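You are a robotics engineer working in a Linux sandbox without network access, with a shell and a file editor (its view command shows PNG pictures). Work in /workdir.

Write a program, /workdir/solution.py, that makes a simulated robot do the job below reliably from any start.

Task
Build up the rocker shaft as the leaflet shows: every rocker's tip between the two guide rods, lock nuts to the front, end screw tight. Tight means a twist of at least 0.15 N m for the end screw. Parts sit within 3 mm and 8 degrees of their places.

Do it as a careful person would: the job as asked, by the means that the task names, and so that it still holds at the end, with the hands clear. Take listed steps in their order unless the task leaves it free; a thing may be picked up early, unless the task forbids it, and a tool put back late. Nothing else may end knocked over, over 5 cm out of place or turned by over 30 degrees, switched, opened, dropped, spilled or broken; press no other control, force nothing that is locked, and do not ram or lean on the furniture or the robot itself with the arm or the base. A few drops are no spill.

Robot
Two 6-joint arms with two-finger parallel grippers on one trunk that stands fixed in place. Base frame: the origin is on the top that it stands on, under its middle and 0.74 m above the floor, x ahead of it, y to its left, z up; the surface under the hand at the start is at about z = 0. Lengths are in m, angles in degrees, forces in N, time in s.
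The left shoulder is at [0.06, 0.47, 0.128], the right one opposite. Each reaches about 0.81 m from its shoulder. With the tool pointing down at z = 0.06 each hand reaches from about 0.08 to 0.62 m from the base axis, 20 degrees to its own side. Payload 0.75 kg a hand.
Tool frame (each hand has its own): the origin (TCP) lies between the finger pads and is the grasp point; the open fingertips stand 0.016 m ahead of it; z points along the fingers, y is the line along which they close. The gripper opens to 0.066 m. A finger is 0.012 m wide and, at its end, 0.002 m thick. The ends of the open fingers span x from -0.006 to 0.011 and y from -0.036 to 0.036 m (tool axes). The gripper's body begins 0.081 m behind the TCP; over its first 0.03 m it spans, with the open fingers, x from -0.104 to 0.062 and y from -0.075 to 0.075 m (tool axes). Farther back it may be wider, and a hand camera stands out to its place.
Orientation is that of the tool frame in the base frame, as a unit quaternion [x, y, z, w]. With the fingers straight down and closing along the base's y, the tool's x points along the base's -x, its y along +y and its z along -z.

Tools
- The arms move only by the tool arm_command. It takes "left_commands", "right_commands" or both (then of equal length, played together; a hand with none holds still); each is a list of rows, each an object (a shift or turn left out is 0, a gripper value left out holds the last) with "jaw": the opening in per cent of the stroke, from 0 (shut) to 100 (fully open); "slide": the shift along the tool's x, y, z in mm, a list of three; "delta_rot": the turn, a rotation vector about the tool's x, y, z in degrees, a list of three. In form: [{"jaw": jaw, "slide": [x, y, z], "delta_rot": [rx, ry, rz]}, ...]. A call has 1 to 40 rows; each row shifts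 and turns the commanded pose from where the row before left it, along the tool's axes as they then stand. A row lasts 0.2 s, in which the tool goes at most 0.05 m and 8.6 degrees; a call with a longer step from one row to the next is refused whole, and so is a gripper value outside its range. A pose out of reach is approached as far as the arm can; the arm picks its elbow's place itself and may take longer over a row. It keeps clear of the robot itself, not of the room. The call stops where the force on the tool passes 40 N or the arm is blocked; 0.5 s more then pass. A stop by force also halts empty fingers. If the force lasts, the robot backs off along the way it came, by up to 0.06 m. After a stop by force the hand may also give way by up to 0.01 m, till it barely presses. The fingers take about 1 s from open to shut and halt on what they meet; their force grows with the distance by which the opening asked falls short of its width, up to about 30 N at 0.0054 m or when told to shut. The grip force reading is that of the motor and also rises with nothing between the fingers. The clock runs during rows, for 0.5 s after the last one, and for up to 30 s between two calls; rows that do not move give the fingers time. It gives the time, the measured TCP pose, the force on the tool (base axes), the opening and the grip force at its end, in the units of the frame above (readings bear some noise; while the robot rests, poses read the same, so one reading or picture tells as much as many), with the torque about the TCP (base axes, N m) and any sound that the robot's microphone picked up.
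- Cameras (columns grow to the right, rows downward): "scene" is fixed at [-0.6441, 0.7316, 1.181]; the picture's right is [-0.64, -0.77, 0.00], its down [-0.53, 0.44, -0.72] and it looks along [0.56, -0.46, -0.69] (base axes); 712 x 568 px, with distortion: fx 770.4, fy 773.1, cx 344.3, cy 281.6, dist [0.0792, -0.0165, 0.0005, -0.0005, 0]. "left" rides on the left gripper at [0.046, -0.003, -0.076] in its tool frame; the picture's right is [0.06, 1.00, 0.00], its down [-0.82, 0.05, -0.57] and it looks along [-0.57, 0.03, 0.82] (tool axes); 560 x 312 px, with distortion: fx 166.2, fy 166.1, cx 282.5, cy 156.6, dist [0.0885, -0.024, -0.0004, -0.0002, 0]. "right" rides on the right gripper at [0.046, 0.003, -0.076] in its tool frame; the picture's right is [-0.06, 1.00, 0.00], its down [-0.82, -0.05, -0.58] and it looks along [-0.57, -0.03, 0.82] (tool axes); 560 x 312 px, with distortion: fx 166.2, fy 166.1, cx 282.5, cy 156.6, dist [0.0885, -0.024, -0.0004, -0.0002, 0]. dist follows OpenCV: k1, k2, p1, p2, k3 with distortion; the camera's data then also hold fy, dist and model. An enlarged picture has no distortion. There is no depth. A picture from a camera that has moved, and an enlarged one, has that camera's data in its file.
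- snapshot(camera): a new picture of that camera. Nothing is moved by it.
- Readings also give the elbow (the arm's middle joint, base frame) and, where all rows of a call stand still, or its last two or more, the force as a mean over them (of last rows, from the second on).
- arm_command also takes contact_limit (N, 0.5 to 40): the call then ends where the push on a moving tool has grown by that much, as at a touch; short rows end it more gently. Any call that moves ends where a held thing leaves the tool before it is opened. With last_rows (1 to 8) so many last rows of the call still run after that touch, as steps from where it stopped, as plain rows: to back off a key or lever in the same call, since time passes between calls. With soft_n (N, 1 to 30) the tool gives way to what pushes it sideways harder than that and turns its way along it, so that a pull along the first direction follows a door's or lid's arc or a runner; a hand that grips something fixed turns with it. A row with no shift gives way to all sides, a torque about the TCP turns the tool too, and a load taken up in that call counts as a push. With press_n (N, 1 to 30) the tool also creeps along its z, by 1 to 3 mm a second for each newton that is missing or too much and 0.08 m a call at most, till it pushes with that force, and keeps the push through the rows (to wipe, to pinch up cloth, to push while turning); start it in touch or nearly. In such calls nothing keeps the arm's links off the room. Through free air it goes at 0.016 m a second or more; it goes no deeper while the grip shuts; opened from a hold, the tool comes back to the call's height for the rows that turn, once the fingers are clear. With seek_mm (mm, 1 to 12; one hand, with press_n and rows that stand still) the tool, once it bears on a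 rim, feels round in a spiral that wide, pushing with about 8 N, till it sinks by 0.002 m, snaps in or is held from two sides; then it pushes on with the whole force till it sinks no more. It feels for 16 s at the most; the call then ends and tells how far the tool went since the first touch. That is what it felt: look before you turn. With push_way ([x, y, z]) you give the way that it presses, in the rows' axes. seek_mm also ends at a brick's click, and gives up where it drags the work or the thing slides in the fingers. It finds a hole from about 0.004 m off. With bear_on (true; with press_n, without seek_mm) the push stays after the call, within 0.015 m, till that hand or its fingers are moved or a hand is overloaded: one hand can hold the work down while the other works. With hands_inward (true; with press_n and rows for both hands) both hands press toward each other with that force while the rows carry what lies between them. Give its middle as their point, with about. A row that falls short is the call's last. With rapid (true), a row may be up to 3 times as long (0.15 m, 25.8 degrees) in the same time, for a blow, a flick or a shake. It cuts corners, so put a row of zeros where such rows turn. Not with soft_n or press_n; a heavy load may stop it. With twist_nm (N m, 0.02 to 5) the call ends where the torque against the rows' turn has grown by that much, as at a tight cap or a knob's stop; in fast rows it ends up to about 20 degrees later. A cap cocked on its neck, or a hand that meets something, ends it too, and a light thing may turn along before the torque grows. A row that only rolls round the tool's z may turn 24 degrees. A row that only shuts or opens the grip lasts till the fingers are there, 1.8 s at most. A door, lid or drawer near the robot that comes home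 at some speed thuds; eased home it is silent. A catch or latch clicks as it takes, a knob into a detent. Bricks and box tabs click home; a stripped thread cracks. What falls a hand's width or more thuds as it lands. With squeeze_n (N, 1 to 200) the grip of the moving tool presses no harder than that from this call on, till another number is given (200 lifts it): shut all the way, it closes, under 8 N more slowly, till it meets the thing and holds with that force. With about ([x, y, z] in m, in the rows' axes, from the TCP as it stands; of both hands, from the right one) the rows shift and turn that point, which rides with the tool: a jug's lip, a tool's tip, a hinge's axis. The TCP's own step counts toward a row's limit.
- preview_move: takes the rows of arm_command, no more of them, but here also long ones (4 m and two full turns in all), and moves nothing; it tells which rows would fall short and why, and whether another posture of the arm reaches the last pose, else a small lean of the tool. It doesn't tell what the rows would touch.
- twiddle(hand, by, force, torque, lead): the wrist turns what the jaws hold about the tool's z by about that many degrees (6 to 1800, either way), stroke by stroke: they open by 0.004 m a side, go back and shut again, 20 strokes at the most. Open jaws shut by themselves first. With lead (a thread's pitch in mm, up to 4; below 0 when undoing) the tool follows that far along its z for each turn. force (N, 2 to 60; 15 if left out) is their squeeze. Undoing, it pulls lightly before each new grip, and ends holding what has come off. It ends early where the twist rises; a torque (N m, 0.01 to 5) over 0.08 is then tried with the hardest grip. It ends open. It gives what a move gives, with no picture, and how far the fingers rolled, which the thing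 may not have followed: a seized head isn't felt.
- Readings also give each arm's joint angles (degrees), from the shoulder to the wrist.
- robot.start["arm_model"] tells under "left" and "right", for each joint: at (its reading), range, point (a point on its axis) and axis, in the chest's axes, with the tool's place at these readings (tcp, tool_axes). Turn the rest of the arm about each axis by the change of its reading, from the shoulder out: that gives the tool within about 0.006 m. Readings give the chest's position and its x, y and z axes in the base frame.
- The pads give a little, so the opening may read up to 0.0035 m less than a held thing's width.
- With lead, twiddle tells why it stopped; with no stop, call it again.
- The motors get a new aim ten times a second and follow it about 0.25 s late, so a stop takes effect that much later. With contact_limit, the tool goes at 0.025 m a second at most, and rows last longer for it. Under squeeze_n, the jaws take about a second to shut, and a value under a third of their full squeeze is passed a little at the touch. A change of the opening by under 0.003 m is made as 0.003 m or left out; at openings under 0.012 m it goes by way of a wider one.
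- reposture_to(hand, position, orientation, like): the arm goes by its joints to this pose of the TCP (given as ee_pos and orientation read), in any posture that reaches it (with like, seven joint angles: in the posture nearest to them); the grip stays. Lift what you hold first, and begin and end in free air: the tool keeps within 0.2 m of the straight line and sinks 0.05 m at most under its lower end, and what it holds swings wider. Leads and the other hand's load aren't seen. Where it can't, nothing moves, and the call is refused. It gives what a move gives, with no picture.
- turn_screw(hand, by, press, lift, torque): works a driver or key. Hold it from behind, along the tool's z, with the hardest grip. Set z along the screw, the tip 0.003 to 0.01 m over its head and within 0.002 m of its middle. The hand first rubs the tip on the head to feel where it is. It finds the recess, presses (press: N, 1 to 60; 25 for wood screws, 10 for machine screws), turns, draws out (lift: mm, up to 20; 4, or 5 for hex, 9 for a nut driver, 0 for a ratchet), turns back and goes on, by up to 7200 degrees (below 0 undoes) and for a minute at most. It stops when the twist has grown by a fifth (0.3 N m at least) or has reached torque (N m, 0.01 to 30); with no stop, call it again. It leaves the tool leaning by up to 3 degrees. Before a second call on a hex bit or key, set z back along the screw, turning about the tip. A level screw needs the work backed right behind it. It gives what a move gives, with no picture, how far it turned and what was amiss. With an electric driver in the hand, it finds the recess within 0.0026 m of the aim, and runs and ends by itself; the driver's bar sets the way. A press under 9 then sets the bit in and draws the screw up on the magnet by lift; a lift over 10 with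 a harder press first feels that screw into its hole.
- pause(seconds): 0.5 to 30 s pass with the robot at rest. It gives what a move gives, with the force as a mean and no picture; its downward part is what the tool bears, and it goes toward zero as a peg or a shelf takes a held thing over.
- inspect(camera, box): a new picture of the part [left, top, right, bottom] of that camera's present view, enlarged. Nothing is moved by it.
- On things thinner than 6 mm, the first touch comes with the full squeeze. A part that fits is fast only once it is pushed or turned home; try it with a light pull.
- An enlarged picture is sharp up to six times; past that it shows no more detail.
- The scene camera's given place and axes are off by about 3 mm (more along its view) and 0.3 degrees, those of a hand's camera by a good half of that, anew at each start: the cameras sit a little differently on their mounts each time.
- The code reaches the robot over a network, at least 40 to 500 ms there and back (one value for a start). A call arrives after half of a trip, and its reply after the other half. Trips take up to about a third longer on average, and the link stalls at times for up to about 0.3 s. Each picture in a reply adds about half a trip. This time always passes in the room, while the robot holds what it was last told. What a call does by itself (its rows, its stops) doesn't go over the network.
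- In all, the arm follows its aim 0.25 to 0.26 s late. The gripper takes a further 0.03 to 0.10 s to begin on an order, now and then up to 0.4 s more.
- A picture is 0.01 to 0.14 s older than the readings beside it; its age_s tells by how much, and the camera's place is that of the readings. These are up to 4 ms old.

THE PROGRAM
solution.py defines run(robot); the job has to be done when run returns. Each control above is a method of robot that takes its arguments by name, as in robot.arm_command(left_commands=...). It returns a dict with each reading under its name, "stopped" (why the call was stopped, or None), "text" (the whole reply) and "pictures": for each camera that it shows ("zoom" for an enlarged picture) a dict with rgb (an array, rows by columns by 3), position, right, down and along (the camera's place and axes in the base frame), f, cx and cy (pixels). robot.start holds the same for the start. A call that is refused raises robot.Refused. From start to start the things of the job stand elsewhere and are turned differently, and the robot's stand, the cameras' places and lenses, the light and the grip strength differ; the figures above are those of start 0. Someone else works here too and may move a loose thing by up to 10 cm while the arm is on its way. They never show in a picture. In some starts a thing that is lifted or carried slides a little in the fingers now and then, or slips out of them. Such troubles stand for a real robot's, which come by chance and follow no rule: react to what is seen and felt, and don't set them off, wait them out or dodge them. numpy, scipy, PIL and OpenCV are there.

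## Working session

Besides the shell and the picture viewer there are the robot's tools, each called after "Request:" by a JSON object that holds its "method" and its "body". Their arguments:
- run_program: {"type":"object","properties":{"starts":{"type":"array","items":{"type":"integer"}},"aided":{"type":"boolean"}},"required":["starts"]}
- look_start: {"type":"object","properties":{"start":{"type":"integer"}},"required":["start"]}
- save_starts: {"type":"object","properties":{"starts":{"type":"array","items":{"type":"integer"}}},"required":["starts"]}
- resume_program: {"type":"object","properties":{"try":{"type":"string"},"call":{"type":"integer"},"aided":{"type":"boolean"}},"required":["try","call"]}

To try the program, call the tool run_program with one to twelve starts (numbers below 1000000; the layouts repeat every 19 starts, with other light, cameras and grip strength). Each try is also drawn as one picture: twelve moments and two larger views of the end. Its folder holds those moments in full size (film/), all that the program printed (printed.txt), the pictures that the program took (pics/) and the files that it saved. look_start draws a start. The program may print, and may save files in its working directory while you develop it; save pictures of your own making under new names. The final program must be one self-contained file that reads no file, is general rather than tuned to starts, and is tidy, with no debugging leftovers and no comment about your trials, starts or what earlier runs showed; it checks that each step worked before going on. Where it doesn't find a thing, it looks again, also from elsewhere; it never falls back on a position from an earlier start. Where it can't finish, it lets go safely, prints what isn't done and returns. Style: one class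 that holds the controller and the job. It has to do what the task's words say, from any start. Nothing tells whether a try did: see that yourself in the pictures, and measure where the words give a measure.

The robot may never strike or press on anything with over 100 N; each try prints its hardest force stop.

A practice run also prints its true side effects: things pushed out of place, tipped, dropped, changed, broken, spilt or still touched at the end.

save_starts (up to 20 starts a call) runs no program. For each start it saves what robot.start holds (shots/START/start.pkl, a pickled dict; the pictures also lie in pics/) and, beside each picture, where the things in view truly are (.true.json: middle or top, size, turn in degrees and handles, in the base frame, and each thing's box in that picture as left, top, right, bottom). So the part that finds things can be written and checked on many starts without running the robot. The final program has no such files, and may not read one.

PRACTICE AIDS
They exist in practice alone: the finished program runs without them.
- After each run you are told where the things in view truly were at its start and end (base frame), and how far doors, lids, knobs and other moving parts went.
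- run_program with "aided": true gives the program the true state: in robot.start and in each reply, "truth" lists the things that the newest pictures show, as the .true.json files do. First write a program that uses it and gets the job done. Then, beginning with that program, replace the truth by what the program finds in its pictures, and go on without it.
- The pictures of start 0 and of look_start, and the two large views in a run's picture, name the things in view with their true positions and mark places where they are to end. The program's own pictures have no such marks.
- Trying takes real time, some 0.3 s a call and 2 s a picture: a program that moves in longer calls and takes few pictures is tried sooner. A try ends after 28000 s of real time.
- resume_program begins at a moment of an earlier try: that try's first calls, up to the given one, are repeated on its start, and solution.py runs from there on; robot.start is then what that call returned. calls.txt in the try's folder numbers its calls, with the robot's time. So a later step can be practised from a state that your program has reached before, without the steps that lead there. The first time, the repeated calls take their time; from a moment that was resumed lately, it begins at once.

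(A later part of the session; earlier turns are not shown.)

Request:
{"method": "run_program", "body": {"starts": [346,347,348,349,350,351,352,353,354,355,356,357], "aided": false}}

```text
start 346: the program ran to its end; ended at 1363 s after 850 calls; force stops 0; side effects: none; picture: runs/062_start346/film.png
truly, at the start (base frame, m): thrust collar middle [0.103, -0.089, 0.005], turned -122.0 degrees; exhaust rocker middle [0.019, 0.247, 0.008], turned -86.0 degrees; shaft pedestal middle [0.036, -0.175, 0.01], turned -72.0 degrees; intake rocker middle [0.094, 0.061, 0.008], turned -120.0 degrees; spacer sleeve middle [0.195, -0.185, 0.01], turned -100.0 degrees; intake rocker middle [0.19, 0.146, 0.008], turned -69.0 degrees; shaft pedestal middle [0.293, -0.112, 0.01], turned -73.0 degrees; exhaust rocker middle [0.202, 0.26, 0.008], turned -93.0 degrees; spacer sleeve middle [0.119, -0.288, 0.01], turned -60.0 degrees; exhaust rocker middle [0.321, 0.255, 0.008], turned -119.0 degrees; shaft pedestal middle [0.41, -0.081, 0.01], turned -68.0 degrees; intake rocker middle [0.281, 0.141, 0.008], turned -73.0 degrees; thrust collar middle [0.324, -0.019, 0.005], turned -89.0 degrees; shaft end cap middle [0.404, -0.142, 0.006], turned -83.0 degrees; end screw middle [0.214, -0.359, 0.031], turned -90.0 degrees; hex key middle [0.284, -0.359, 0.048], turned -90.0 degrees
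truly, at the end (base frame, m): thrust collar middle [0.2, 0.005, 0.247], turned -170.0 degrees; exhaust rocker middle [0.198, -0.001, 0.198], turned -91.0 degrees; shaft pedestal middle [0.207, 0.005, 0.216], turned -91.0 degrees; intake rocker middle [0.199, -0.001, 0.09], turned -86.0 degrees; spacer sleeve middle [0.2, 0.005, 0.108], turned 108.0 degrees; intake rocker middle [0.199, -0.001, 0.234], turned -90.0 degrees; shaft pedestal middle [0.207, 0.005, 0.144], turned -90.0 degrees; exhaust rocker middle [0.199, -0.001, 0.162], turned -88.0 degrees; spacer sleeve middle [0.2, 0.005, 0.18], turned 148.0 degrees; exhaust rocker middle [0.199, -0.001, 0.054], turned -86.0 degrees; shaft pedestal middle [0.207, 0.005, 0.072], turned -91.0 degrees; intake rocker middle [0.199, -0.001, 0.126], turned -89.0 degrees; thrust collar middle [0.2, 0.005, 0.041], turned -149.0 degrees; shaft end cap middle [0.2, 0.005, 0.259], turned -164.0 degrees; end screw middle [0.2, 0.005, 0.26], turned 179.0 degrees; hex key middle [0.276, -0.356, 0.048], turned -88.0 degrees
Trying again: the pedestal is no longer where it was
The rocker shaft is built up and its end screw is tight.

start 347: the program ran to its end; ended at 1445 s after 883 calls; force stops 0; side effects: none; picture: runs/062_start347/film.png
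truly, at the start (base frame, m): thrust collar middle [0.028, -0.078, 0.005], turned -120.0 degrees; exhaust rocker middle [0.05, 0.207, 0.008], turned -88.0 degrees; shaft pedestal middle [0.106, -0.2, 0.01], turned -97.0 degrees; intake rocker middle [0.079, 0.09, 0.008], turned -73.0 degrees; spacer sleeve middle [0.237, -0.202, 0.01], turned -67.0 degrees; intake rocker middle [0.178, 0.148, 0.008], turned -72.0 degrees; shaft pedestal middle [0.304, -0.076, 0.01], turned -102.0 degrees; exhaust rocker middle [0.197, 0.25, 0.008], turned -119.0 degrees; spacer sleeve middle [0.328, -0.196, 0.01], turned -121.0 degrees; exhaust rocker middle [0.291, 0.295, 0.008], turned -105.0 degrees; shaft pedestal middle [0.385, -0.149, 0.01], turned -94.0 degrees; intake rocker middle [0.275, 0.159, 0.008], turned -84.0 degrees; thrust collar middle [0.218, -0.131, 0.005], turned -81.0 degrees; shaft end cap middle [0.228, -0.319, 0.006], turned -76.0 degrees; end screw middle [0.079, -0.323, 0.031], turned -109.0 degrees; hex key middle [0.145, -0.345, 0.048], turned -109.0 degrees
truly, at the end (base frame, m): thrust collar middle [0.2, 0.005, 0.247], turned 166.0 degrees; exhaust rocker middle [0.199, -0.001, 0.198], turned -91.0 degrees; shaft pedestal middle [0.207, 0.005, 0.216], turned -90.0 degrees; intake rocker middle [0.199, -0.001, 0.234], turned -89.0 degrees; spacer sleeve middle [0.2, 0.005, 0.108], turned -180.0 degrees; intake rocker middle [0.199, -0.001, 0.126], turned -86.0 degrees; shaft pedestal middle [0.207, 0.005, 0.144], turned -91.0 degrees; exhaust rocker middle [0.199, -0.001, 0.162], turned -86.0 degrees; spacer sleeve middle [0.2, 0.005, 0.18], turned 121.0 degrees; exhaust rocker middle [0.199, -0.001, 0.054], turned -86.0 degrees; shaft pedestal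 middle [0.207, 0.005, 0.072], turned -92.0 degrees; intake rocker middle [0.199, -0.001, 0.09], turned -85.0 degrees; thrust collar middle [0.2, 0.005, 0.041], turned -179.0 degrees; shaft end cap middle [0.2, 0.005, 0.259], turned -159.0 degrees; end screw middle [0.2, 0.005, 0.26], turned 122.0 degrees; hex key middle [0.145, -0.344, 0.048], turned -97.0 degrees
Trying again: the collar is no longer where it was
Trying again: the arm was stopped
Trying again: the intake is not on its seat
Trying again: the collar stuck on the shaft
The rocker shaft is built up and its end screw is tight.

start 348: the program ran to its end; ended at 1393 s after 845 calls; force stops 0; side effects: none; picture: runs/062_start348/film.png
truly, at the start (base frame, m): thrust collar middle [0.152, -0.074, 0.005], turned -118.0 degrees; exhaust rocker middle [0.136, 0.313, 0.008], turned -122.0 degrees; shaft pedestal middle [0.081, -0.128, 0.01], turned -71.0 degrees; intake rocker middle [0.071, 0.117, 0.008], turned -83.0 degrees; spacer sleeve middle [0.028, -0.212, 0.01], turned -69.0 degrees; intake rocker middle [0.311, 0.098, 0.008], turned -87.0 degrees; shaft pedestal middle [0.219, -0.126, 0.01], turned -93.0 degrees; exhaust rocker middle [0.214, 0.274, 0.008], turned -101.0 degrees; spacer sleeve middle [0.31, -0.128, 0.01], turned -111.0 degrees; exhaust rocker middle [0.311, 0.327, 0.008], turned -103.0 degrees; shaft pedestal middle [0.293, -0.059, 0.01], turned -66.0 degrees; intake rocker middle [0.285, 0.199, 0.008], turned -89.0 degrees; thrust collar middle [0.21, -0.074, 0.005], turned -90.0 degrees; shaft end cap middle [0.356, -0.18, 0.006], turned -105.0 degrees; end screw middle [0.112, -0.312, 0.031], turned -60.0 degrees; hex key middle [0.173,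 -0.277, 0.048], turned -60.0 degrees
truly, at the end (base frame, m): thrust collar middle [0.2, 0.055, 0.041], turned 178.0 degrees; exhaust rocker middle [0.199, 0.049, 0.198], turned -89.0 degrees; shaft pedestal middle [0.207, 0.055, 0.216], turned -90.0 degrees; intake rocker middle [0.199, 0.049, 0.234], turned -90.0 degrees; spacer sleeve middle [0.2, 0.055, 0.18], turned 180.0 degrees; intake rocker middle [0.199, 0.049, 0.09], turned -85.0 degrees; shaft pedestal middle [0.207, 0.055, 0.144], turned -92.0 degrees; exhaust rocker middle [0.199, 0.049, 0.054], turned -85.0 degrees; spacer sleeve middle [0.2, 0.055, 0.108], turned 123.0 degrees; exhaust rocker middle [0.199, 0.049, 0.162], turned -91.0 degrees; shaft pedestal middle [0.207, 0.055, 0.072], turned -90.0 degrees; intake rocker middle [0.199, 0.049, 0.126], turned -85.0 degrees; thrust collar middle [0.2, 0.055, 0.247], turned 179.0 degrees; shaft end cap middle [0.2, 0.055, 0.259], turned 108.0 degrees; end screw middle [0.2, 0.055, 0.26], turned 167.0 degrees; hex key middle [0.174, -0.277, 0.048], turned -62.0 degrees
Trying again: the pedestal is no longer where it was
The rocker shaft is built up and its end screw is tight.

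start 349: the program ran to its end; ended at 1553 s after 774 calls; force stops 0; side effects: none; picture: runs/062_start349/film.png
truly, at the start (base frame, m): thrust collar middle [0.097, -0.033, 0.005], turned -120.0 degrees; exhaust rocker middle [0.124, 0.127, 0.008], turned -63.0 degrees; shaft pedestal middle [0.143, -0.201, 0.01], turned -114.0 degrees; intake rocker middle [0.2, 0.155, 0.008], turned -93.0 degrees; spacer sleeve middle [0.088, -0.121, 0.01], turned -106.0 degrees; intake rocker middle [0.267, 0.147, 0.008], turned -75.0 degrees; shaft pedestal middle [0.263, -0.184, 0.01], turned -77.0 degrees; exhaust rocker middle [0.211, 0.269, 0.008], turned -80.0 degrees; spacer sleeve middle [0.167, -0.272, 0.01], turned -98.0 degrees; exhaust rocker middle [0.334, 0.253, 0.008], turned -87.0 degrees; shaft pedestal middle [0.431, -0.16, 0.01], turned -104.0 degrees; intake rocker middle [0.342, 0.09, 0.008], turned -79.0 degrees; thrust collar middle [0.368, -0.087, 0.005], turned -73.0 degrees; shaft end cap middle [0.415, -0.227, 0.006], turned -56.0 degrees; end screw middle [0.257, -0.327, 0.031], turned -95.0 degrees; hex key middle [0.327, -0.332, 0.048], turned -95.0 degrees
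truly, at the end (base frame, m): thrust collar middle [0.25, 0.005, 0.247], turned 178.0 degrees; exhaust rocker middle [0.249, -0.001, 0.198], turned -91.0 degrees; shaft pedestal middle [0.257, 0.004, 0.144], turned -92.0 degrees; intake rocker middle [0.249, -0.001, 0.126], turned -90.0 degrees; spacer sleeve middle [0.25, 0.005, 0.18], turned 166.0 degrees; intake rocker middle [0.249, -0.001, 0.234], turned -90.0 degrees; shaft pedestal middle [0.257, 0.005, 0.216], turned -89.0 degrees; exhaust rocker middle [0.249, -0.001, 0.162], turned -86.0 degrees; spacer sleeve middle [0.25, 0.005, 0.108], turned 85.0 degrees; exhaust rocker middle [0.249, -0.001, 0.054], turned -85.0 degrees; shaft pedestal middle [0.257, 0.005, 0.072], turned -90.0 degrees; intake rocker middle [0.249, -0.001, 0.09], turned -85.0 degrees; thrust collar middle [0.25, 0.005, 0.041], turned -150.0 degrees; shaft end cap middle [0.25, 0.005, 0.259], turned 54.0 degrees; end screw middle [0.25, 0.005, 0.26], turned 116.0 degrees; hex key middle [0.324, -0.331, 0.048], turned -95.0 degrees
Trying again: the pedestal is no longer where it was
The rocker shaft is built up and its end screw is tight.

start 350: the program ran to its end; ended at 1399 s after 922 calls; force stops 0; side effects: none; picture: runs/062_start350/film.png
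truly, at the start (base frame, m): thrust collar middle [0.098, -0.053, 0.005], turned -98.0 degrees; exhaust rocker middle [0.025, 0.186, 0.008], turned -122.0 degrees; shaft pedestal middle [0.054, -0.144, 0.01], turned -107.0 degrees; intake rocker middle [0.12, 0.154, 0.008], turned -122.0 degrees; spacer sleeve middle [0.233, -0.133, 0.01], turned -63.0 degrees; intake rocker middle [0.227, 0.184, 0.008], turned -90.0 degrees; shaft pedestal middle [0.335, -0.065, 0.01], turned -56.0 degrees; exhaust rocker middle [0.093, 0.296, 0.008], turned -88.0 degrees; spacer sleeve middle [0.33, -0.125, 0.01], turned -113.0 degrees; exhaust rocker middle [0.181, 0.33, 0.008], turned -120.0 degrees; shaft pedestal middle [0.425, -0.026, 0.01], turned -125.0 degrees; intake rocker middle [0.283, 0.222, 0.008], turned -100.0 degrees; thrust collar middle [0.326, 0.017, 0.005], turned -94.0 degrees; shaft end cap middle [0.231, -0.208, 0.006], turned -70.0 degrees; end screw middle [0.086, -0.277, 0.031], turned -115.0 degrees; leaflet middle [0.449, 0.325, 0.133], turned -98.0 degrees
truly, at the end (base frame, m): exhaust rocker middle [0.198, 0.049, 0.162], turned -94.0 degrees; shaft pedestal middle [0.207, 0.055, 0.216], turned -91.0 degrees; intake rocker middle [0.199, 0.049, 0.126], turned -89.0 degrees; spacer sleeve middle [0.2, 0.055, 0.18], turned 131.0 degrees; intake rocker middle [0.199, 0.049, 0.234], turned -90.0 degrees; shaft pedestal middle [0.207, 0.055, 0.072], turned -91.0 degrees; exhaust rocker middle [0.199, 0.049, 0.198], turned -89.0 degrees; spacer sleeve middle [0.2, 0.055, 0.108], turned 89.0 degrees; exhaust rocker middle [0.199, 0.049, 0.054], turned -84.0 degrees; shaft pedestal middle [0.207, 0.055, 0.144], turned -93.0 degrees; intake rocker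 middle [0.199, 0.049, 0.09], turned -93.0 degrees; thrust collar middle [0.2, 0.055, 0.247], turned -139.0 degrees; shaft end cap middle [0.2, 0.055, 0.259], turned 159.0 degrees; end screw middle [0.2, 0.055, 0.26], turned 111.0 degrees; hex key middle [0.149, -0.306, 0.048], turned -116.0 degrees; leaflet middle [0.449, 0.325, 0.133], turned -98.0 degrees
Trying again: the collar is no longer where it was
Trying again: the pedestal is no longer where it was
Trying again: the pedestal is no longer where it was
Trying again: the pedestal is not where the hand took it
Trying again: the collar is no longer where it was
Trying again: the collar is no longer where it was
Trying again: the key needs another grip
Trying again: the key is no longer where it was
The rocker shaft is built up and its end screw is tight.

start 351: the program ran to its end; ended at 1376 s after 869 calls; force stops 0; side effects: none; picture: runs/062_start351/film.png
truly, at the start (base frame, m): thrust collar middle [0.083, -0.021, 0.005], turned -63.0 degrees; exhaust rocker middle [0.102, 0.169, 0.008], turned -97.0 degrees; shaft pedestal middle [0.104, -0.113, 0.01], turned -82.0 degrees; intake rocker middle [0.135, 0.067, 0.008], turned -114.0 degrees; spacer sleeve middle [0.204, -0.217, 0.01], turned -91.0 degrees; intake rocker middle [0.194, 0.187, 0.008], turned -76.0 degrees; shaft pedestal middle [0.341, -0.131, 0.01], turned -75.0 degrees; exhaust rocker middle [0.242, 0.294, 0.008], turned -97.0 degrees; spacer sleeve middle [0.386, -0.194, 0.01], turned -105.0 degrees; exhaust rocker middle [0.259, 0.191, 0.008], turned -94.0 degrees; shaft pedestal middle [0.441, -0.112, 0.01], turned -91.0 degrees; intake rocker middle [0.391, 0.042, 0.008], turned -105.0 degrees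; thrust collar middle [0.359, -0.062, 0.005], turned -123.0 degrees; shaft end cap middle [0.388, -0.252, 0.006], turned -76.0 degrees; end screw middle [0.27, -0.364, 0.031], turned -61.0 degrees; hex key middle [0.331, -0.33, 0.048], turned -61.0 degrees
truly, at the end (base frame, m): thrust collar middle [0.25, 0.005, 0.247], turned -124.0 degrees; exhaust rocker middle [0.249, -0.001, 0.198], turned -90.0 degrees; shaft pedestal middle [0.257, 0.005, 0.216], turned -90.0 degrees; intake rocker middle [0.249, -0.001, 0.126], turned -85.0 degrees; spacer sleeve middle [0.25, 0.005, 0.108], turned 116.0 degrees; intake rocker middle [0.249, -0.001, 0.234], turned -90.0 degrees; shaft pedestal middle [0.257, 0.005, 0.072], turned -93.0 degrees; exhaust rocker middle [0.249, -0.001, 0.162], turned -86.0 degrees; spacer sleeve middle [0.25, 0.005, 0.18], turned 121.0 degrees; exhaust rocker middle [0.249, -0.001, 0.054], turned -85.0 degrees; shaft pedestal middle [0.257, 0.005, 0.144], turned -91.0 degrees; intake rocker middle [0.249, -0.001, 0.09], turned -85.0 degrees; thrust collar middle [0.25, 0.005, 0.041], turned 149.0 degrees; shaft end cap middle [0.25, 0.005, 0.259], turned -143.0 degrees; end screw middle [0.25, 0.005, 0.26], turned 177.0 degrees; hex key middle [0.332, -0.331, 0.048], turned 117.0 degrees
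Trying again: the collar is no longer where it was
Trying again: the intake did not go onto the shaft
The rocker shaft is built up and its end screw is tight.

start 352: the program ran to its end; ended at 1162 s after 766 calls; force stops 0; side effects: none; picture: runs/062_start352/film.png
truly, at the start (base frame, m): thrust collar middle [0.06, -0.063, 0.005], turned -114.0 degrees; exhaust rocker middle [0.072, 0.239, 0.008], turned -121.0 degrees; shaft pedestal middle [0.127, -0.132, 0.01], turned -100.0 degrees; intake rocker middle [0.151, 0.185, 0.008], turned -85.0 degrees; spacer sleeve middle [0.22, -0.259, 0.01], turned -89.0 degrees; intake rocker middle [0.227, 0.208, 0.008], turned -91.0 degrees; shaft pedestal middle [0.274, -0.062, 0.01], turned -93.0 degrees; exhaust rocker middle [0.171, 0.35, 0.008], turned -74.0 degrees; spacer sleeve middle [0.226, -0.139, 0.01], turned -54.0 degrees; exhaust rocker middle [0.293, 0.35, 0.008], turned -127.0 degrees; shaft pedestal middle [0.378, -0.117, 0.01], turned -75.0 degrees; intake rocker middle [0.383, 0.071, 0.008], turned -111.0 degrees; thrust collar middle [0.113, -0.074, 0.005], turned -73.0 degrees; shaft end cap middle [0.206, -0.212, 0.006], turned -88.0 degrees; end screw middle [0.084, -0.293, 0.031], turned -115.0 degrees; hex key middle [0.147, -0.323, 0.048], turned -115.0 degrees
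truly, at the end (base frame, m): thrust collar middle [0.2, 0.055, 0.247], turned 157.0 degrees; exhaust rocker middle [0.199, 0.049, 0.162], turned -87.0 degrees; shaft pedestal middle [0.207, 0.055, 0.216], turned -92.0 degrees; intake rocker middle [0.199, 0.049, 0.126], turned -90.0 degrees; spacer sleeve middle [0.2, 0.055, 0.18], turned 131.0 degrees; intake rocker middle [0.199, 0.049, 0.09], turned -85.0 degrees; shaft pedestal middle [0.207, 0.055, 0.144], turned -91.0 degrees; exhaust rocker middle [0.199, 0.049, 0.198], turned -90.0 degrees; spacer sleeve middle [0.2, 0.055, 0.108], turned 150.0 degrees; exhaust rocker middle [0.199, 0.049, 0.054], turned -85.0 degrees; shaft pedestal middle [0.207, 0.055, 0.072], turned -92.0 degrees; intake rocker middle [0.199, 0.049, 0.234], turned -90.0 degrees; thrust collar middle [0.2, 0.055, 0.041], turned -151.0 degrees; shaft end cap middle [0.2, 0.055, 0.259], turned 126.0 degrees; end screw middle [0.2, 0.055, 0.26], turned 119.0 degrees; hex key middle [0.146, -0.322, 0.048], turned -115.0 degrees
Trying again: the sleeve is no longer where it was
The rocker shaft is built up and its end screw is tight.

start 353: the program ran to its end; ended at 1396 s after 874 calls; force stops 0; side effects: none; picture: runs/062_start353/film.png
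truly, at the start (base frame, m): thrust collar middle [0.068, -0.074, 0.005], turned -68.0 degrees; exhaust rocker middle [-0.02, 0.187, 0.008], turned -99.0 degrees; shaft pedestal middle [0.098, -0.15, 0.01], turned -68.0 degrees; intake rocker middle [0.048, 0.121, 0.008], turned -108.0 degrees; spacer sleeve middle [-0.002, -0.115, 0.01], turned -56.0 degrees; intake rocker middle [0.138, 0.205, 0.008], turned -85.0 degrees; shaft pedestal middle [0.265, -0.07, 0.01], turned -94.0 degrees; exhaust rocker middle [0.063, 0.273, 0.008], turned -55.0 degrees; spacer sleeve middle [0.235, -0.154, 0.01], turned -58.0 degrees; exhaust rocker middle [0.205, 0.357, 0.008], turned -62.0 degrees; shaft pedestal middle [0.334, -0.02, 0.01], turned -56.0 degrees; intake rocker middle [0.304, 0.07, 0.008], turned -127.0 degrees; thrust collar middle [0.184, -0.061, 0.005], turned -90.0 degrees; shaft end cap middle [0.342, -0.106, 0.006], turned -73.0 degrees; end screw middle [0.22, -0.283, 0.031], turned -79.0 degrees; hex key middle [0.289, -0.27, 0.048], turned -79.0 degrees
truly, at the end (base frame, m): thrust collar middle [0.15, 0.055, 0.247], turned -131.0 degrees; exhaust rocker middle [0.149, 0.049, 0.198], turned -90.0 degrees; shaft pedestal middle [0.157, 0.055, 0.144], turned -91.0 degrees; intake rocker middle [0.149, 0.049, 0.126], turned -87.0 degrees; spacer sleeve middle [0.15, 0.055, 0.18], turned -133.0 degrees; intake rocker middle [0.149, 0.049, 0.09], turned -85.0 degrees; shaft pedestal middle [0.157, 0.055, 0.216], turned -90.0 degrees; exhaust rocker middle [0.149, 0.049, 0.162], turned -91.0 degrees; spacer sleeve middle [0.15, 0.055, 0.108], turned 152.0 degrees; exhaust rocker middle [0.149, 0.05, 0.054], turned -92.0 degrees; shaft pedestal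 middle [0.157, 0.055, 0.072], turned -90.0 degrees; intake rocker middle [0.149, 0.049, 0.234], turned -90.0 degrees; thrust collar middle [0.15, 0.055, 0.041], turned -151.0 degrees; shaft end cap middle [0.15, 0.055, 0.259], turned 124.0 degrees; end screw middle [0.15, 0.055, 0.26], turned -7.0 degrees; hex key middle [0.29, -0.272, 0.048], turned 94.0 degrees
Trying again: the intake is no longer where it was
Trying again: the pedestal did not go onto the shaft
Trying again: the fingers did not catch the screw
Trying again: the fingers did not catch the screw
Trying again: the fingers did not catch the screw
The rocker shaft is built up and its end screw is tight.

start 354: the program ran to its end; ended at 1441 s after 759 calls; force stops 0; side effects: none; picture: runs/062_start354/film.png
truly, at the start (base frame, m): thrust collar middle [0.101, -0.003, 0.005], turned -118.0 degrees; exhaust rocker middle [0.054, 0.291, 0.008], turned -59.0 degrees; shaft pedestal middle [0.048, -0.127, 0.01], turned -101.0 degrees; intake rocker middle [0.1, 0.135, 0.008], turned -97.0 degrees; spacer sleeve middle [0.27, -0.102, 0.01], turned -130.0 degrees; intake rocker middle [0.209, 0.204, 0.008], turned -74.0 degrees; shaft pedestal middle [0.2, -0.13, 0.01], turned -99.0 degrees; exhaust rocker middle [0.187, 0.334, 0.008], turned -97.0 degrees; spacer sleeve middle [0.345, -0.169, 0.01], turned -120.0 degrees; exhaust rocker middle [0.268, 0.323, 0.008], turned -94.0 degrees; shaft pedestal middle [0.379, -0.021, 0.01], turned -104.0 degrees; intake rocker middle [0.314, 0.127, 0.008], turned -110.0 degrees; thrust collar middle [0.318, 0.022, 0.005], turned -71.0 degrees; shaft end cap middle [0.324, -0.092, 0.006], turned -82.0 degrees; end screw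 middle [0.15, -0.346, 0.031], turned -64.0 degrees; hex key middle [0.214, -0.316, 0.048], turned -64.0 degrees
truly, at the end (base frame, m): thrust collar middle [0.2, 0.055, 0.247], turned -149.0 degrees; exhaust rocker middle [0.199, 0.049, 0.198], turned -90.0 degrees; shaft pedestal middle [0.207, 0.055, 0.216], turned -91.0 degrees; intake rocker middle [0.199, 0.049, 0.234], turned -90.0 degrees; spacer sleeve middle [0.2, 0.055, 0.18], turned 78.0 degrees; intake rocker middle [0.199, 0.049, 0.126], turned -85.0 degrees; shaft pedestal middle [0.207, 0.055, 0.144], turned -93.0 degrees; exhaust rocker middle [0.199, 0.049, 0.162], turned -85.0 degrees; spacer sleeve middle [0.2, 0.055, 0.108], turned 120.0 degrees; exhaust rocker middle [0.198, 0.049, 0.054], turned -92.0 degrees; shaft pedestal middle [0.207, 0.055, 0.072], turned -93.0 degrees; intake rocker middle [0.199, 0.049, 0.09], turned -85.0 degrees; thrust collar middle [0.2, 0.055, 0.041], turned -119.0 degrees; shaft end cap middle [0.2, 0.055, 0.259], turned 171.0 degrees; end screw middle [0.2, 0.055, 0.26], turned 80.0 degrees; hex key middle [0.213, -0.318, 0.048], turned -64.0 degrees
The rocker shaft is built up and its end screw is tight.

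start 355: the program ran to its end; ended at 1548 s after 974 calls; force stops 0; side effects: none; picture: runs/062_start355/film.png
truly, at the start (base frame, m): thrust collar middle [0.216, 0.138, 0.005], turned 108.0 degrees; exhaust rocker middle [0.254, -0.285, 0.008], turned 118.0 degrees; shaft pedestal middle [0.321, 0.167, 0.01], turned 56.0 degrees; intake rocker middle [0.296, -0.138, 0.008], turned 130.0 degrees; spacer sleeve middle [0.214, 0.253, 0.01], turned 96.0 degrees; intake rocker middle [0.2, -0.182, 0.008], turned 80.0 degrees; shaft pedestal middle [0.2, 0.196, 0.01], turned 73.0 degrees; exhaust rocker middle [0.14, -0.301, 0.008], turned 94.0 degrees; spacer sleeve middle [0.076, 0.183, 0.01], turned 97.0 degrees; exhaust rocker middle [0.05, -0.298, 0.008], turned 71.0 degrees; shaft pedestal middle [-0.086, 0.077, 0.01], turned 119.0 degrees; intake rocker middle [0.109, -0.185, 0.008], turned 77.0 degrees; thrust collar middle [0.033, 0.087, 0.005], turned 86.0 degrees; shaft end cap middle [0.092, 0.248, 0.006], turned 125.0 degrees; end screw middle [0.241, 0.32, 0.031], turned 83.0 degrees; hex key middle [0.172, 0.329, 0.048], turned 83.0 degrees
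truly, at the end (base frame, m): thrust collar middle [0.15, -0.005, 0.041], turned -119.0 degrees; exhaust rocker middle [0.151, 0.001, 0.054], turned 91.0 degrees; shaft pedestal middle [0.143, -0.005, 0.072], turned 88.0 degrees; intake rocker middle [0.152, 0.001, 0.09], turned 88.0 degrees; spacer sleeve middle [0.15, -0.005, 0.108], turned -117.0 degrees; intake rocker middle [0.151, 0.001, 0.126], turned 89.0 degrees; shaft pedestal middle [0.143, -0.005, 0.144], turned 87.0 degrees; exhaust rocker middle [0.151, 0.001, 0.162], turned 93.0 degrees; spacer sleeve middle [0.15, -0.005, 0.18], turned -180.0 degrees; exhaust rocker middle [0.152, 0.001, 0.198], turned 90.0 degrees; shaft pedestal middle [0.143, -0.005, 0.216], turned 90.0 degrees; intake rocker middle [0.152, 0.001, 0.234], turned 90.0 degrees; thrust collar middle [0.15, -0.005, 0.247], turned 163.0 degrees; shaft end cap middle [0.15, -0.005, 0.259], turned -123.0 degrees; end screw middle [0.15, -0.005, 0.26], turned 154.0 degrees; hex key middle [0.17, 0.328, 0.048], turned 82.0 degrees
Trying again: the exhaust is no longer where it was
Trying again: the key did not go into its hole
Trying again: the key did not go into its hole
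The rocker shaft is built up and its end screw is tight.

start 356: the program ran to its end; ended at 1302 s after 809 calls; force stops 0; side effects: none; picture: runs/062_start356/film.png
truly, at the start (base frame, m): thrust collar middle [0.126, -0.041, 0.005], turned -74.0 degrees; exhaust rocker middle [0.063, 0.267, 0.008], turned -77.0 degrees; shaft pedestal middle [0.069, -0.111, 0.01], turned -93.0 degrees; intake rocker middle [0.071, 0.145, 0.008], turned -103.0 degrees; spacer sleeve middle [0.198, -0.132, 0.01], turned -68.0 degrees; intake rocker middle [0.308, 0.09, 0.008], turned -61.0 degrees; shaft pedestal middle [0.364, -0.054, 0.01], turned -67.0 degrees; exhaust rocker middle [0.183, 0.219, 0.008], turned -54.0 degrees; spacer sleeve middle [0.135, -0.149, 0.01], turned -116.0 degrees; exhaust rocker middle [0.236, 0.349, 0.008], turned -64.0 degrees; shaft pedestal middle [0.273, -0.149, 0.01], turned -60.0 degrees; intake rocker middle [0.273, 0.244, 0.008], turned -109.0 degrees; thrust collar middle [0.301, -0.052, 0.005], turned -68.0 degrees; shaft end cap middle [0.21, -0.194, 0.006], turned -118.0 degrees; end screw middle [0.09, -0.303, 0.031], turned -67.0 degrees; hex key middle [0.155, -0.276, 0.048], turned -67.0 degrees
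truly, at the end (base frame, m): thrust collar middle [0.2, 0.055, 0.247], turned -105.0 degrees; exhaust rocker middle [0.199, 0.049, 0.198], turned -90.0 degrees; shaft pedestal middle [0.207, 0.055, 0.216], turned -91.0 degrees; intake rocker middle [0.199, 0.049, 0.234], turned -90.0 degrees; spacer sleeve middle [0.2, 0.055, 0.108], turned -180.0 degrees; intake rocker middle [0.199, 0.049, 0.126], turned -85.0 degrees; shaft pedestal middle [0.207, 0.055, 0.072], turned -90.0 degrees; exhaust rocker middle [0.199, 0.049, 0.054], turned -85.0 degrees; spacer sleeve middle [0.2, 0.055, 0.18], turned 97.0 degrees; exhaust rocker middle [0.199, 0.049, 0.162], turned -89.0 degrees; shaft pedestal middle [0.207, 0.055, 0.144], turned -92.0 degrees; intake rocker middle [0.199, 0.049, 0.09], turned -85.0 degrees; thrust collar middle [0.2, 0.055, 0.041], turned -173.0 degrees; shaft end cap middle [0.2, 0.055, 0.259], turned 89.0 degrees; end screw middle [0.2, 0.055, 0.26], turned 161.0 degrees; hex key middle [0.155, -0.275, 0.048], turned 117.0 degrees
The rocker shaft is built up and its end screw is tight.

start 357: the program ran to its end; ended at 1448 s after 815 calls; force stops 0; side effects: none; picture: runs/062_start357/film.png
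truly, at the start (base frame, m): thrust collar middle [0.062, -0.059, 0.005], turned -69.0 degrees; exhaust rocker middle [0.062, 0.221, 0.008], turned -118.0 degrees; shaft pedestal middle [0.084, -0.129, 0.01], turned -100.0 degrees; intake rocker middle [0.142, 0.2, 0.008], turned -87.0 degrees; spacer sleeve middle [0.093, -0.239, 0.01], turned -95.0 degrees; intake rocker middle [0.084, 0.07, 0.008], turned -77.0 degrees; shaft pedestal middle [0.343, -0.018, 0.01], turned -101.0 degrees; exhaust rocker middle [0.199, 0.305, 0.008], turned -54.0 degrees; spacer sleeve middle [0.343, -0.149, 0.01], turned -101.0 degrees; exhaust rocker middle [0.276, 0.296, 0.008], turned -84.0 degrees; shaft pedestal middle [0.408, -0.091, 0.01], turned -59.0 degrees; intake rocker middle [0.212, 0.187, 0.008], turned -80.0 degrees; thrust collar middle [0.294, 0.039, 0.005], turned -102.0 degrees; shaft end cap middle [0.395, -0.156, 0.006], turned -53.0 degrees; end screw middle [0.159, -0.31, 0.031], turned -85.0 degrees; leaflet middle [0.445, 0.409, 0.133], turned -95.0 degrees
truly, at the end (base frame, m): exhaust rocker middle [0.199, 0.049, 0.162], turned -92.0 degrees; shaft pedestal middle [0.207, 0.055, 0.216], turned -89.0 degrees; intake rocker middle [0.199, 0.049, 0.126], turned -89.0 degrees; spacer sleeve middle [0.2, 0.055, 0.18], turned 138.0 degrees; intake rocker middle [0.199, 0.049, 0.234], turned -90.0 degrees; shaft pedestal middle [0.207, 0.055, 0.144], turned -90.0 degrees; exhaust rocker middle [0.199, 0.049, 0.198], turned -90.0 degrees; spacer sleeve middle [0.2, 0.055, 0.108], turned 152.0 degrees; exhaust rocker middle [0.199, 0.049, 0.054], turned -88.0 degrees; shaft pedestal middle [0.207, 0.055, 0.072], turned -92.0 degrees; intake rocker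 middle [0.199, 0.049, 0.09], turned -86.0 degrees; thrust collar middle [0.2, 0.055, 0.247], turned -14.0 degrees; shaft end cap middle [0.2, 0.055, 0.259], turned 95.0 degrees; end screw middle [0.2, 0.055, 0.26], turned 112.0 degrees; hex key middle [0.229, -0.304, 0.048], turned 96.0 degrees; screw block middle [0.194, -0.308, 0.018], turned -85.0 degrees
Trying again: the cap is no longer where it was
The rocker shaft is built up and its end screw is tight.
```

```bash
cd /workdir; cmp solution.py runs/062_start357/solution.py && echo same; grep -c "open(\|pickle\|truth\|Debug" solution.py; grep -n "^class \|^def run" solution.py; awk '/reposture/{printf "%s@%s ", $1, $2}' runs/062_start347/calls.txt
```

```text
same
0
436:class ShaftBuilder:
2397:def run(robot):
1@5.1 7@22.8 13@39.8 26@57.7 60@109.3 128@213.7 149@254.8 175@292.0 217@356.7 253@421.3 290@478.5 309@513.5 313@522.4 318@531.8 343@570.0 378@626.2 417@696.1 461@769.6 504@835.5 558@916.4 660@1078.8 742@1225.4 787@1298.3 839@1381.1 881@1436.4 
```

View /workdir/runs/062_start347/film.png

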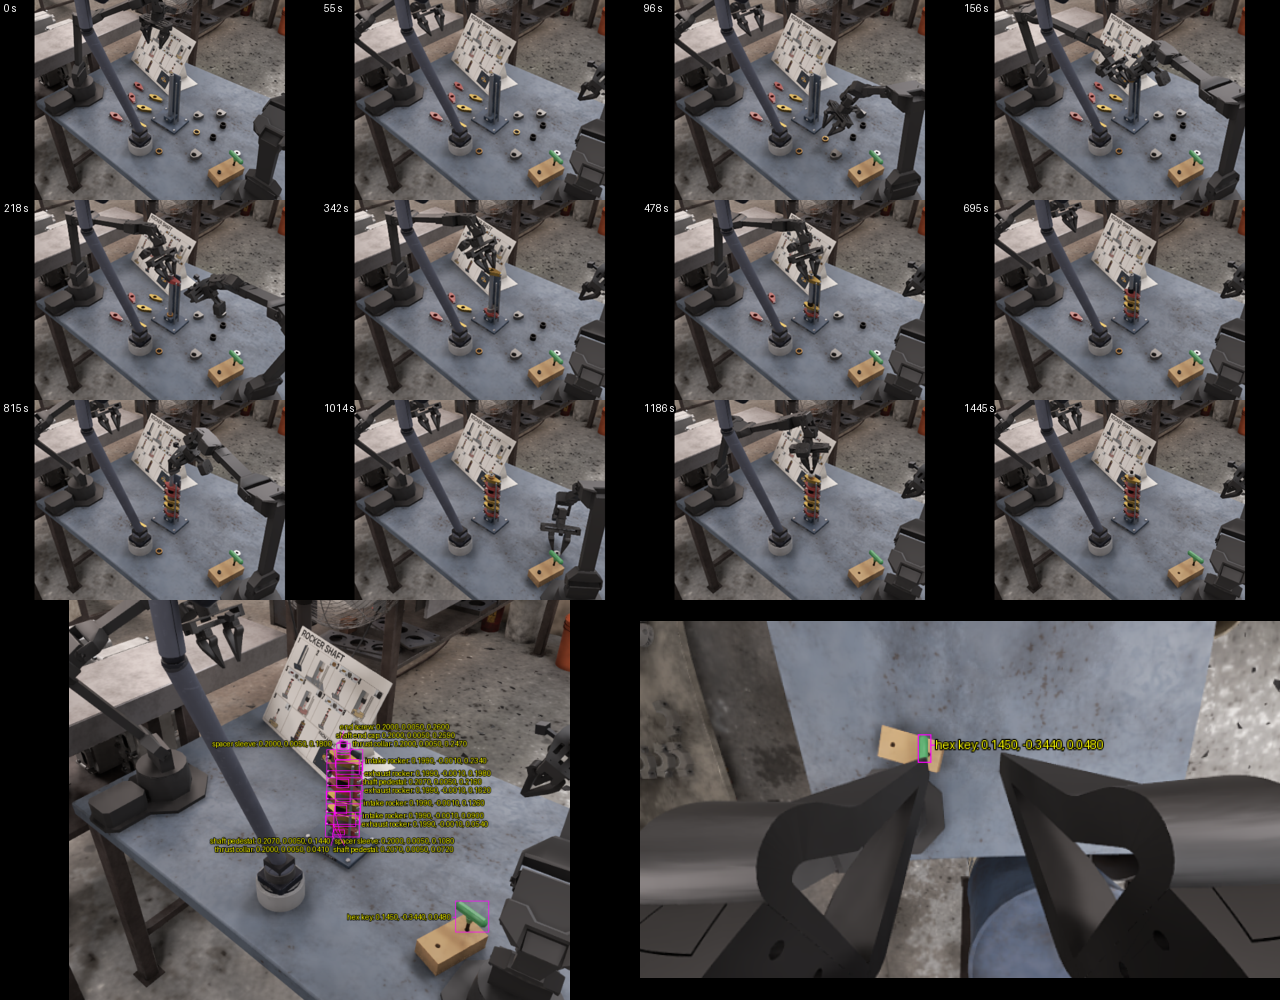

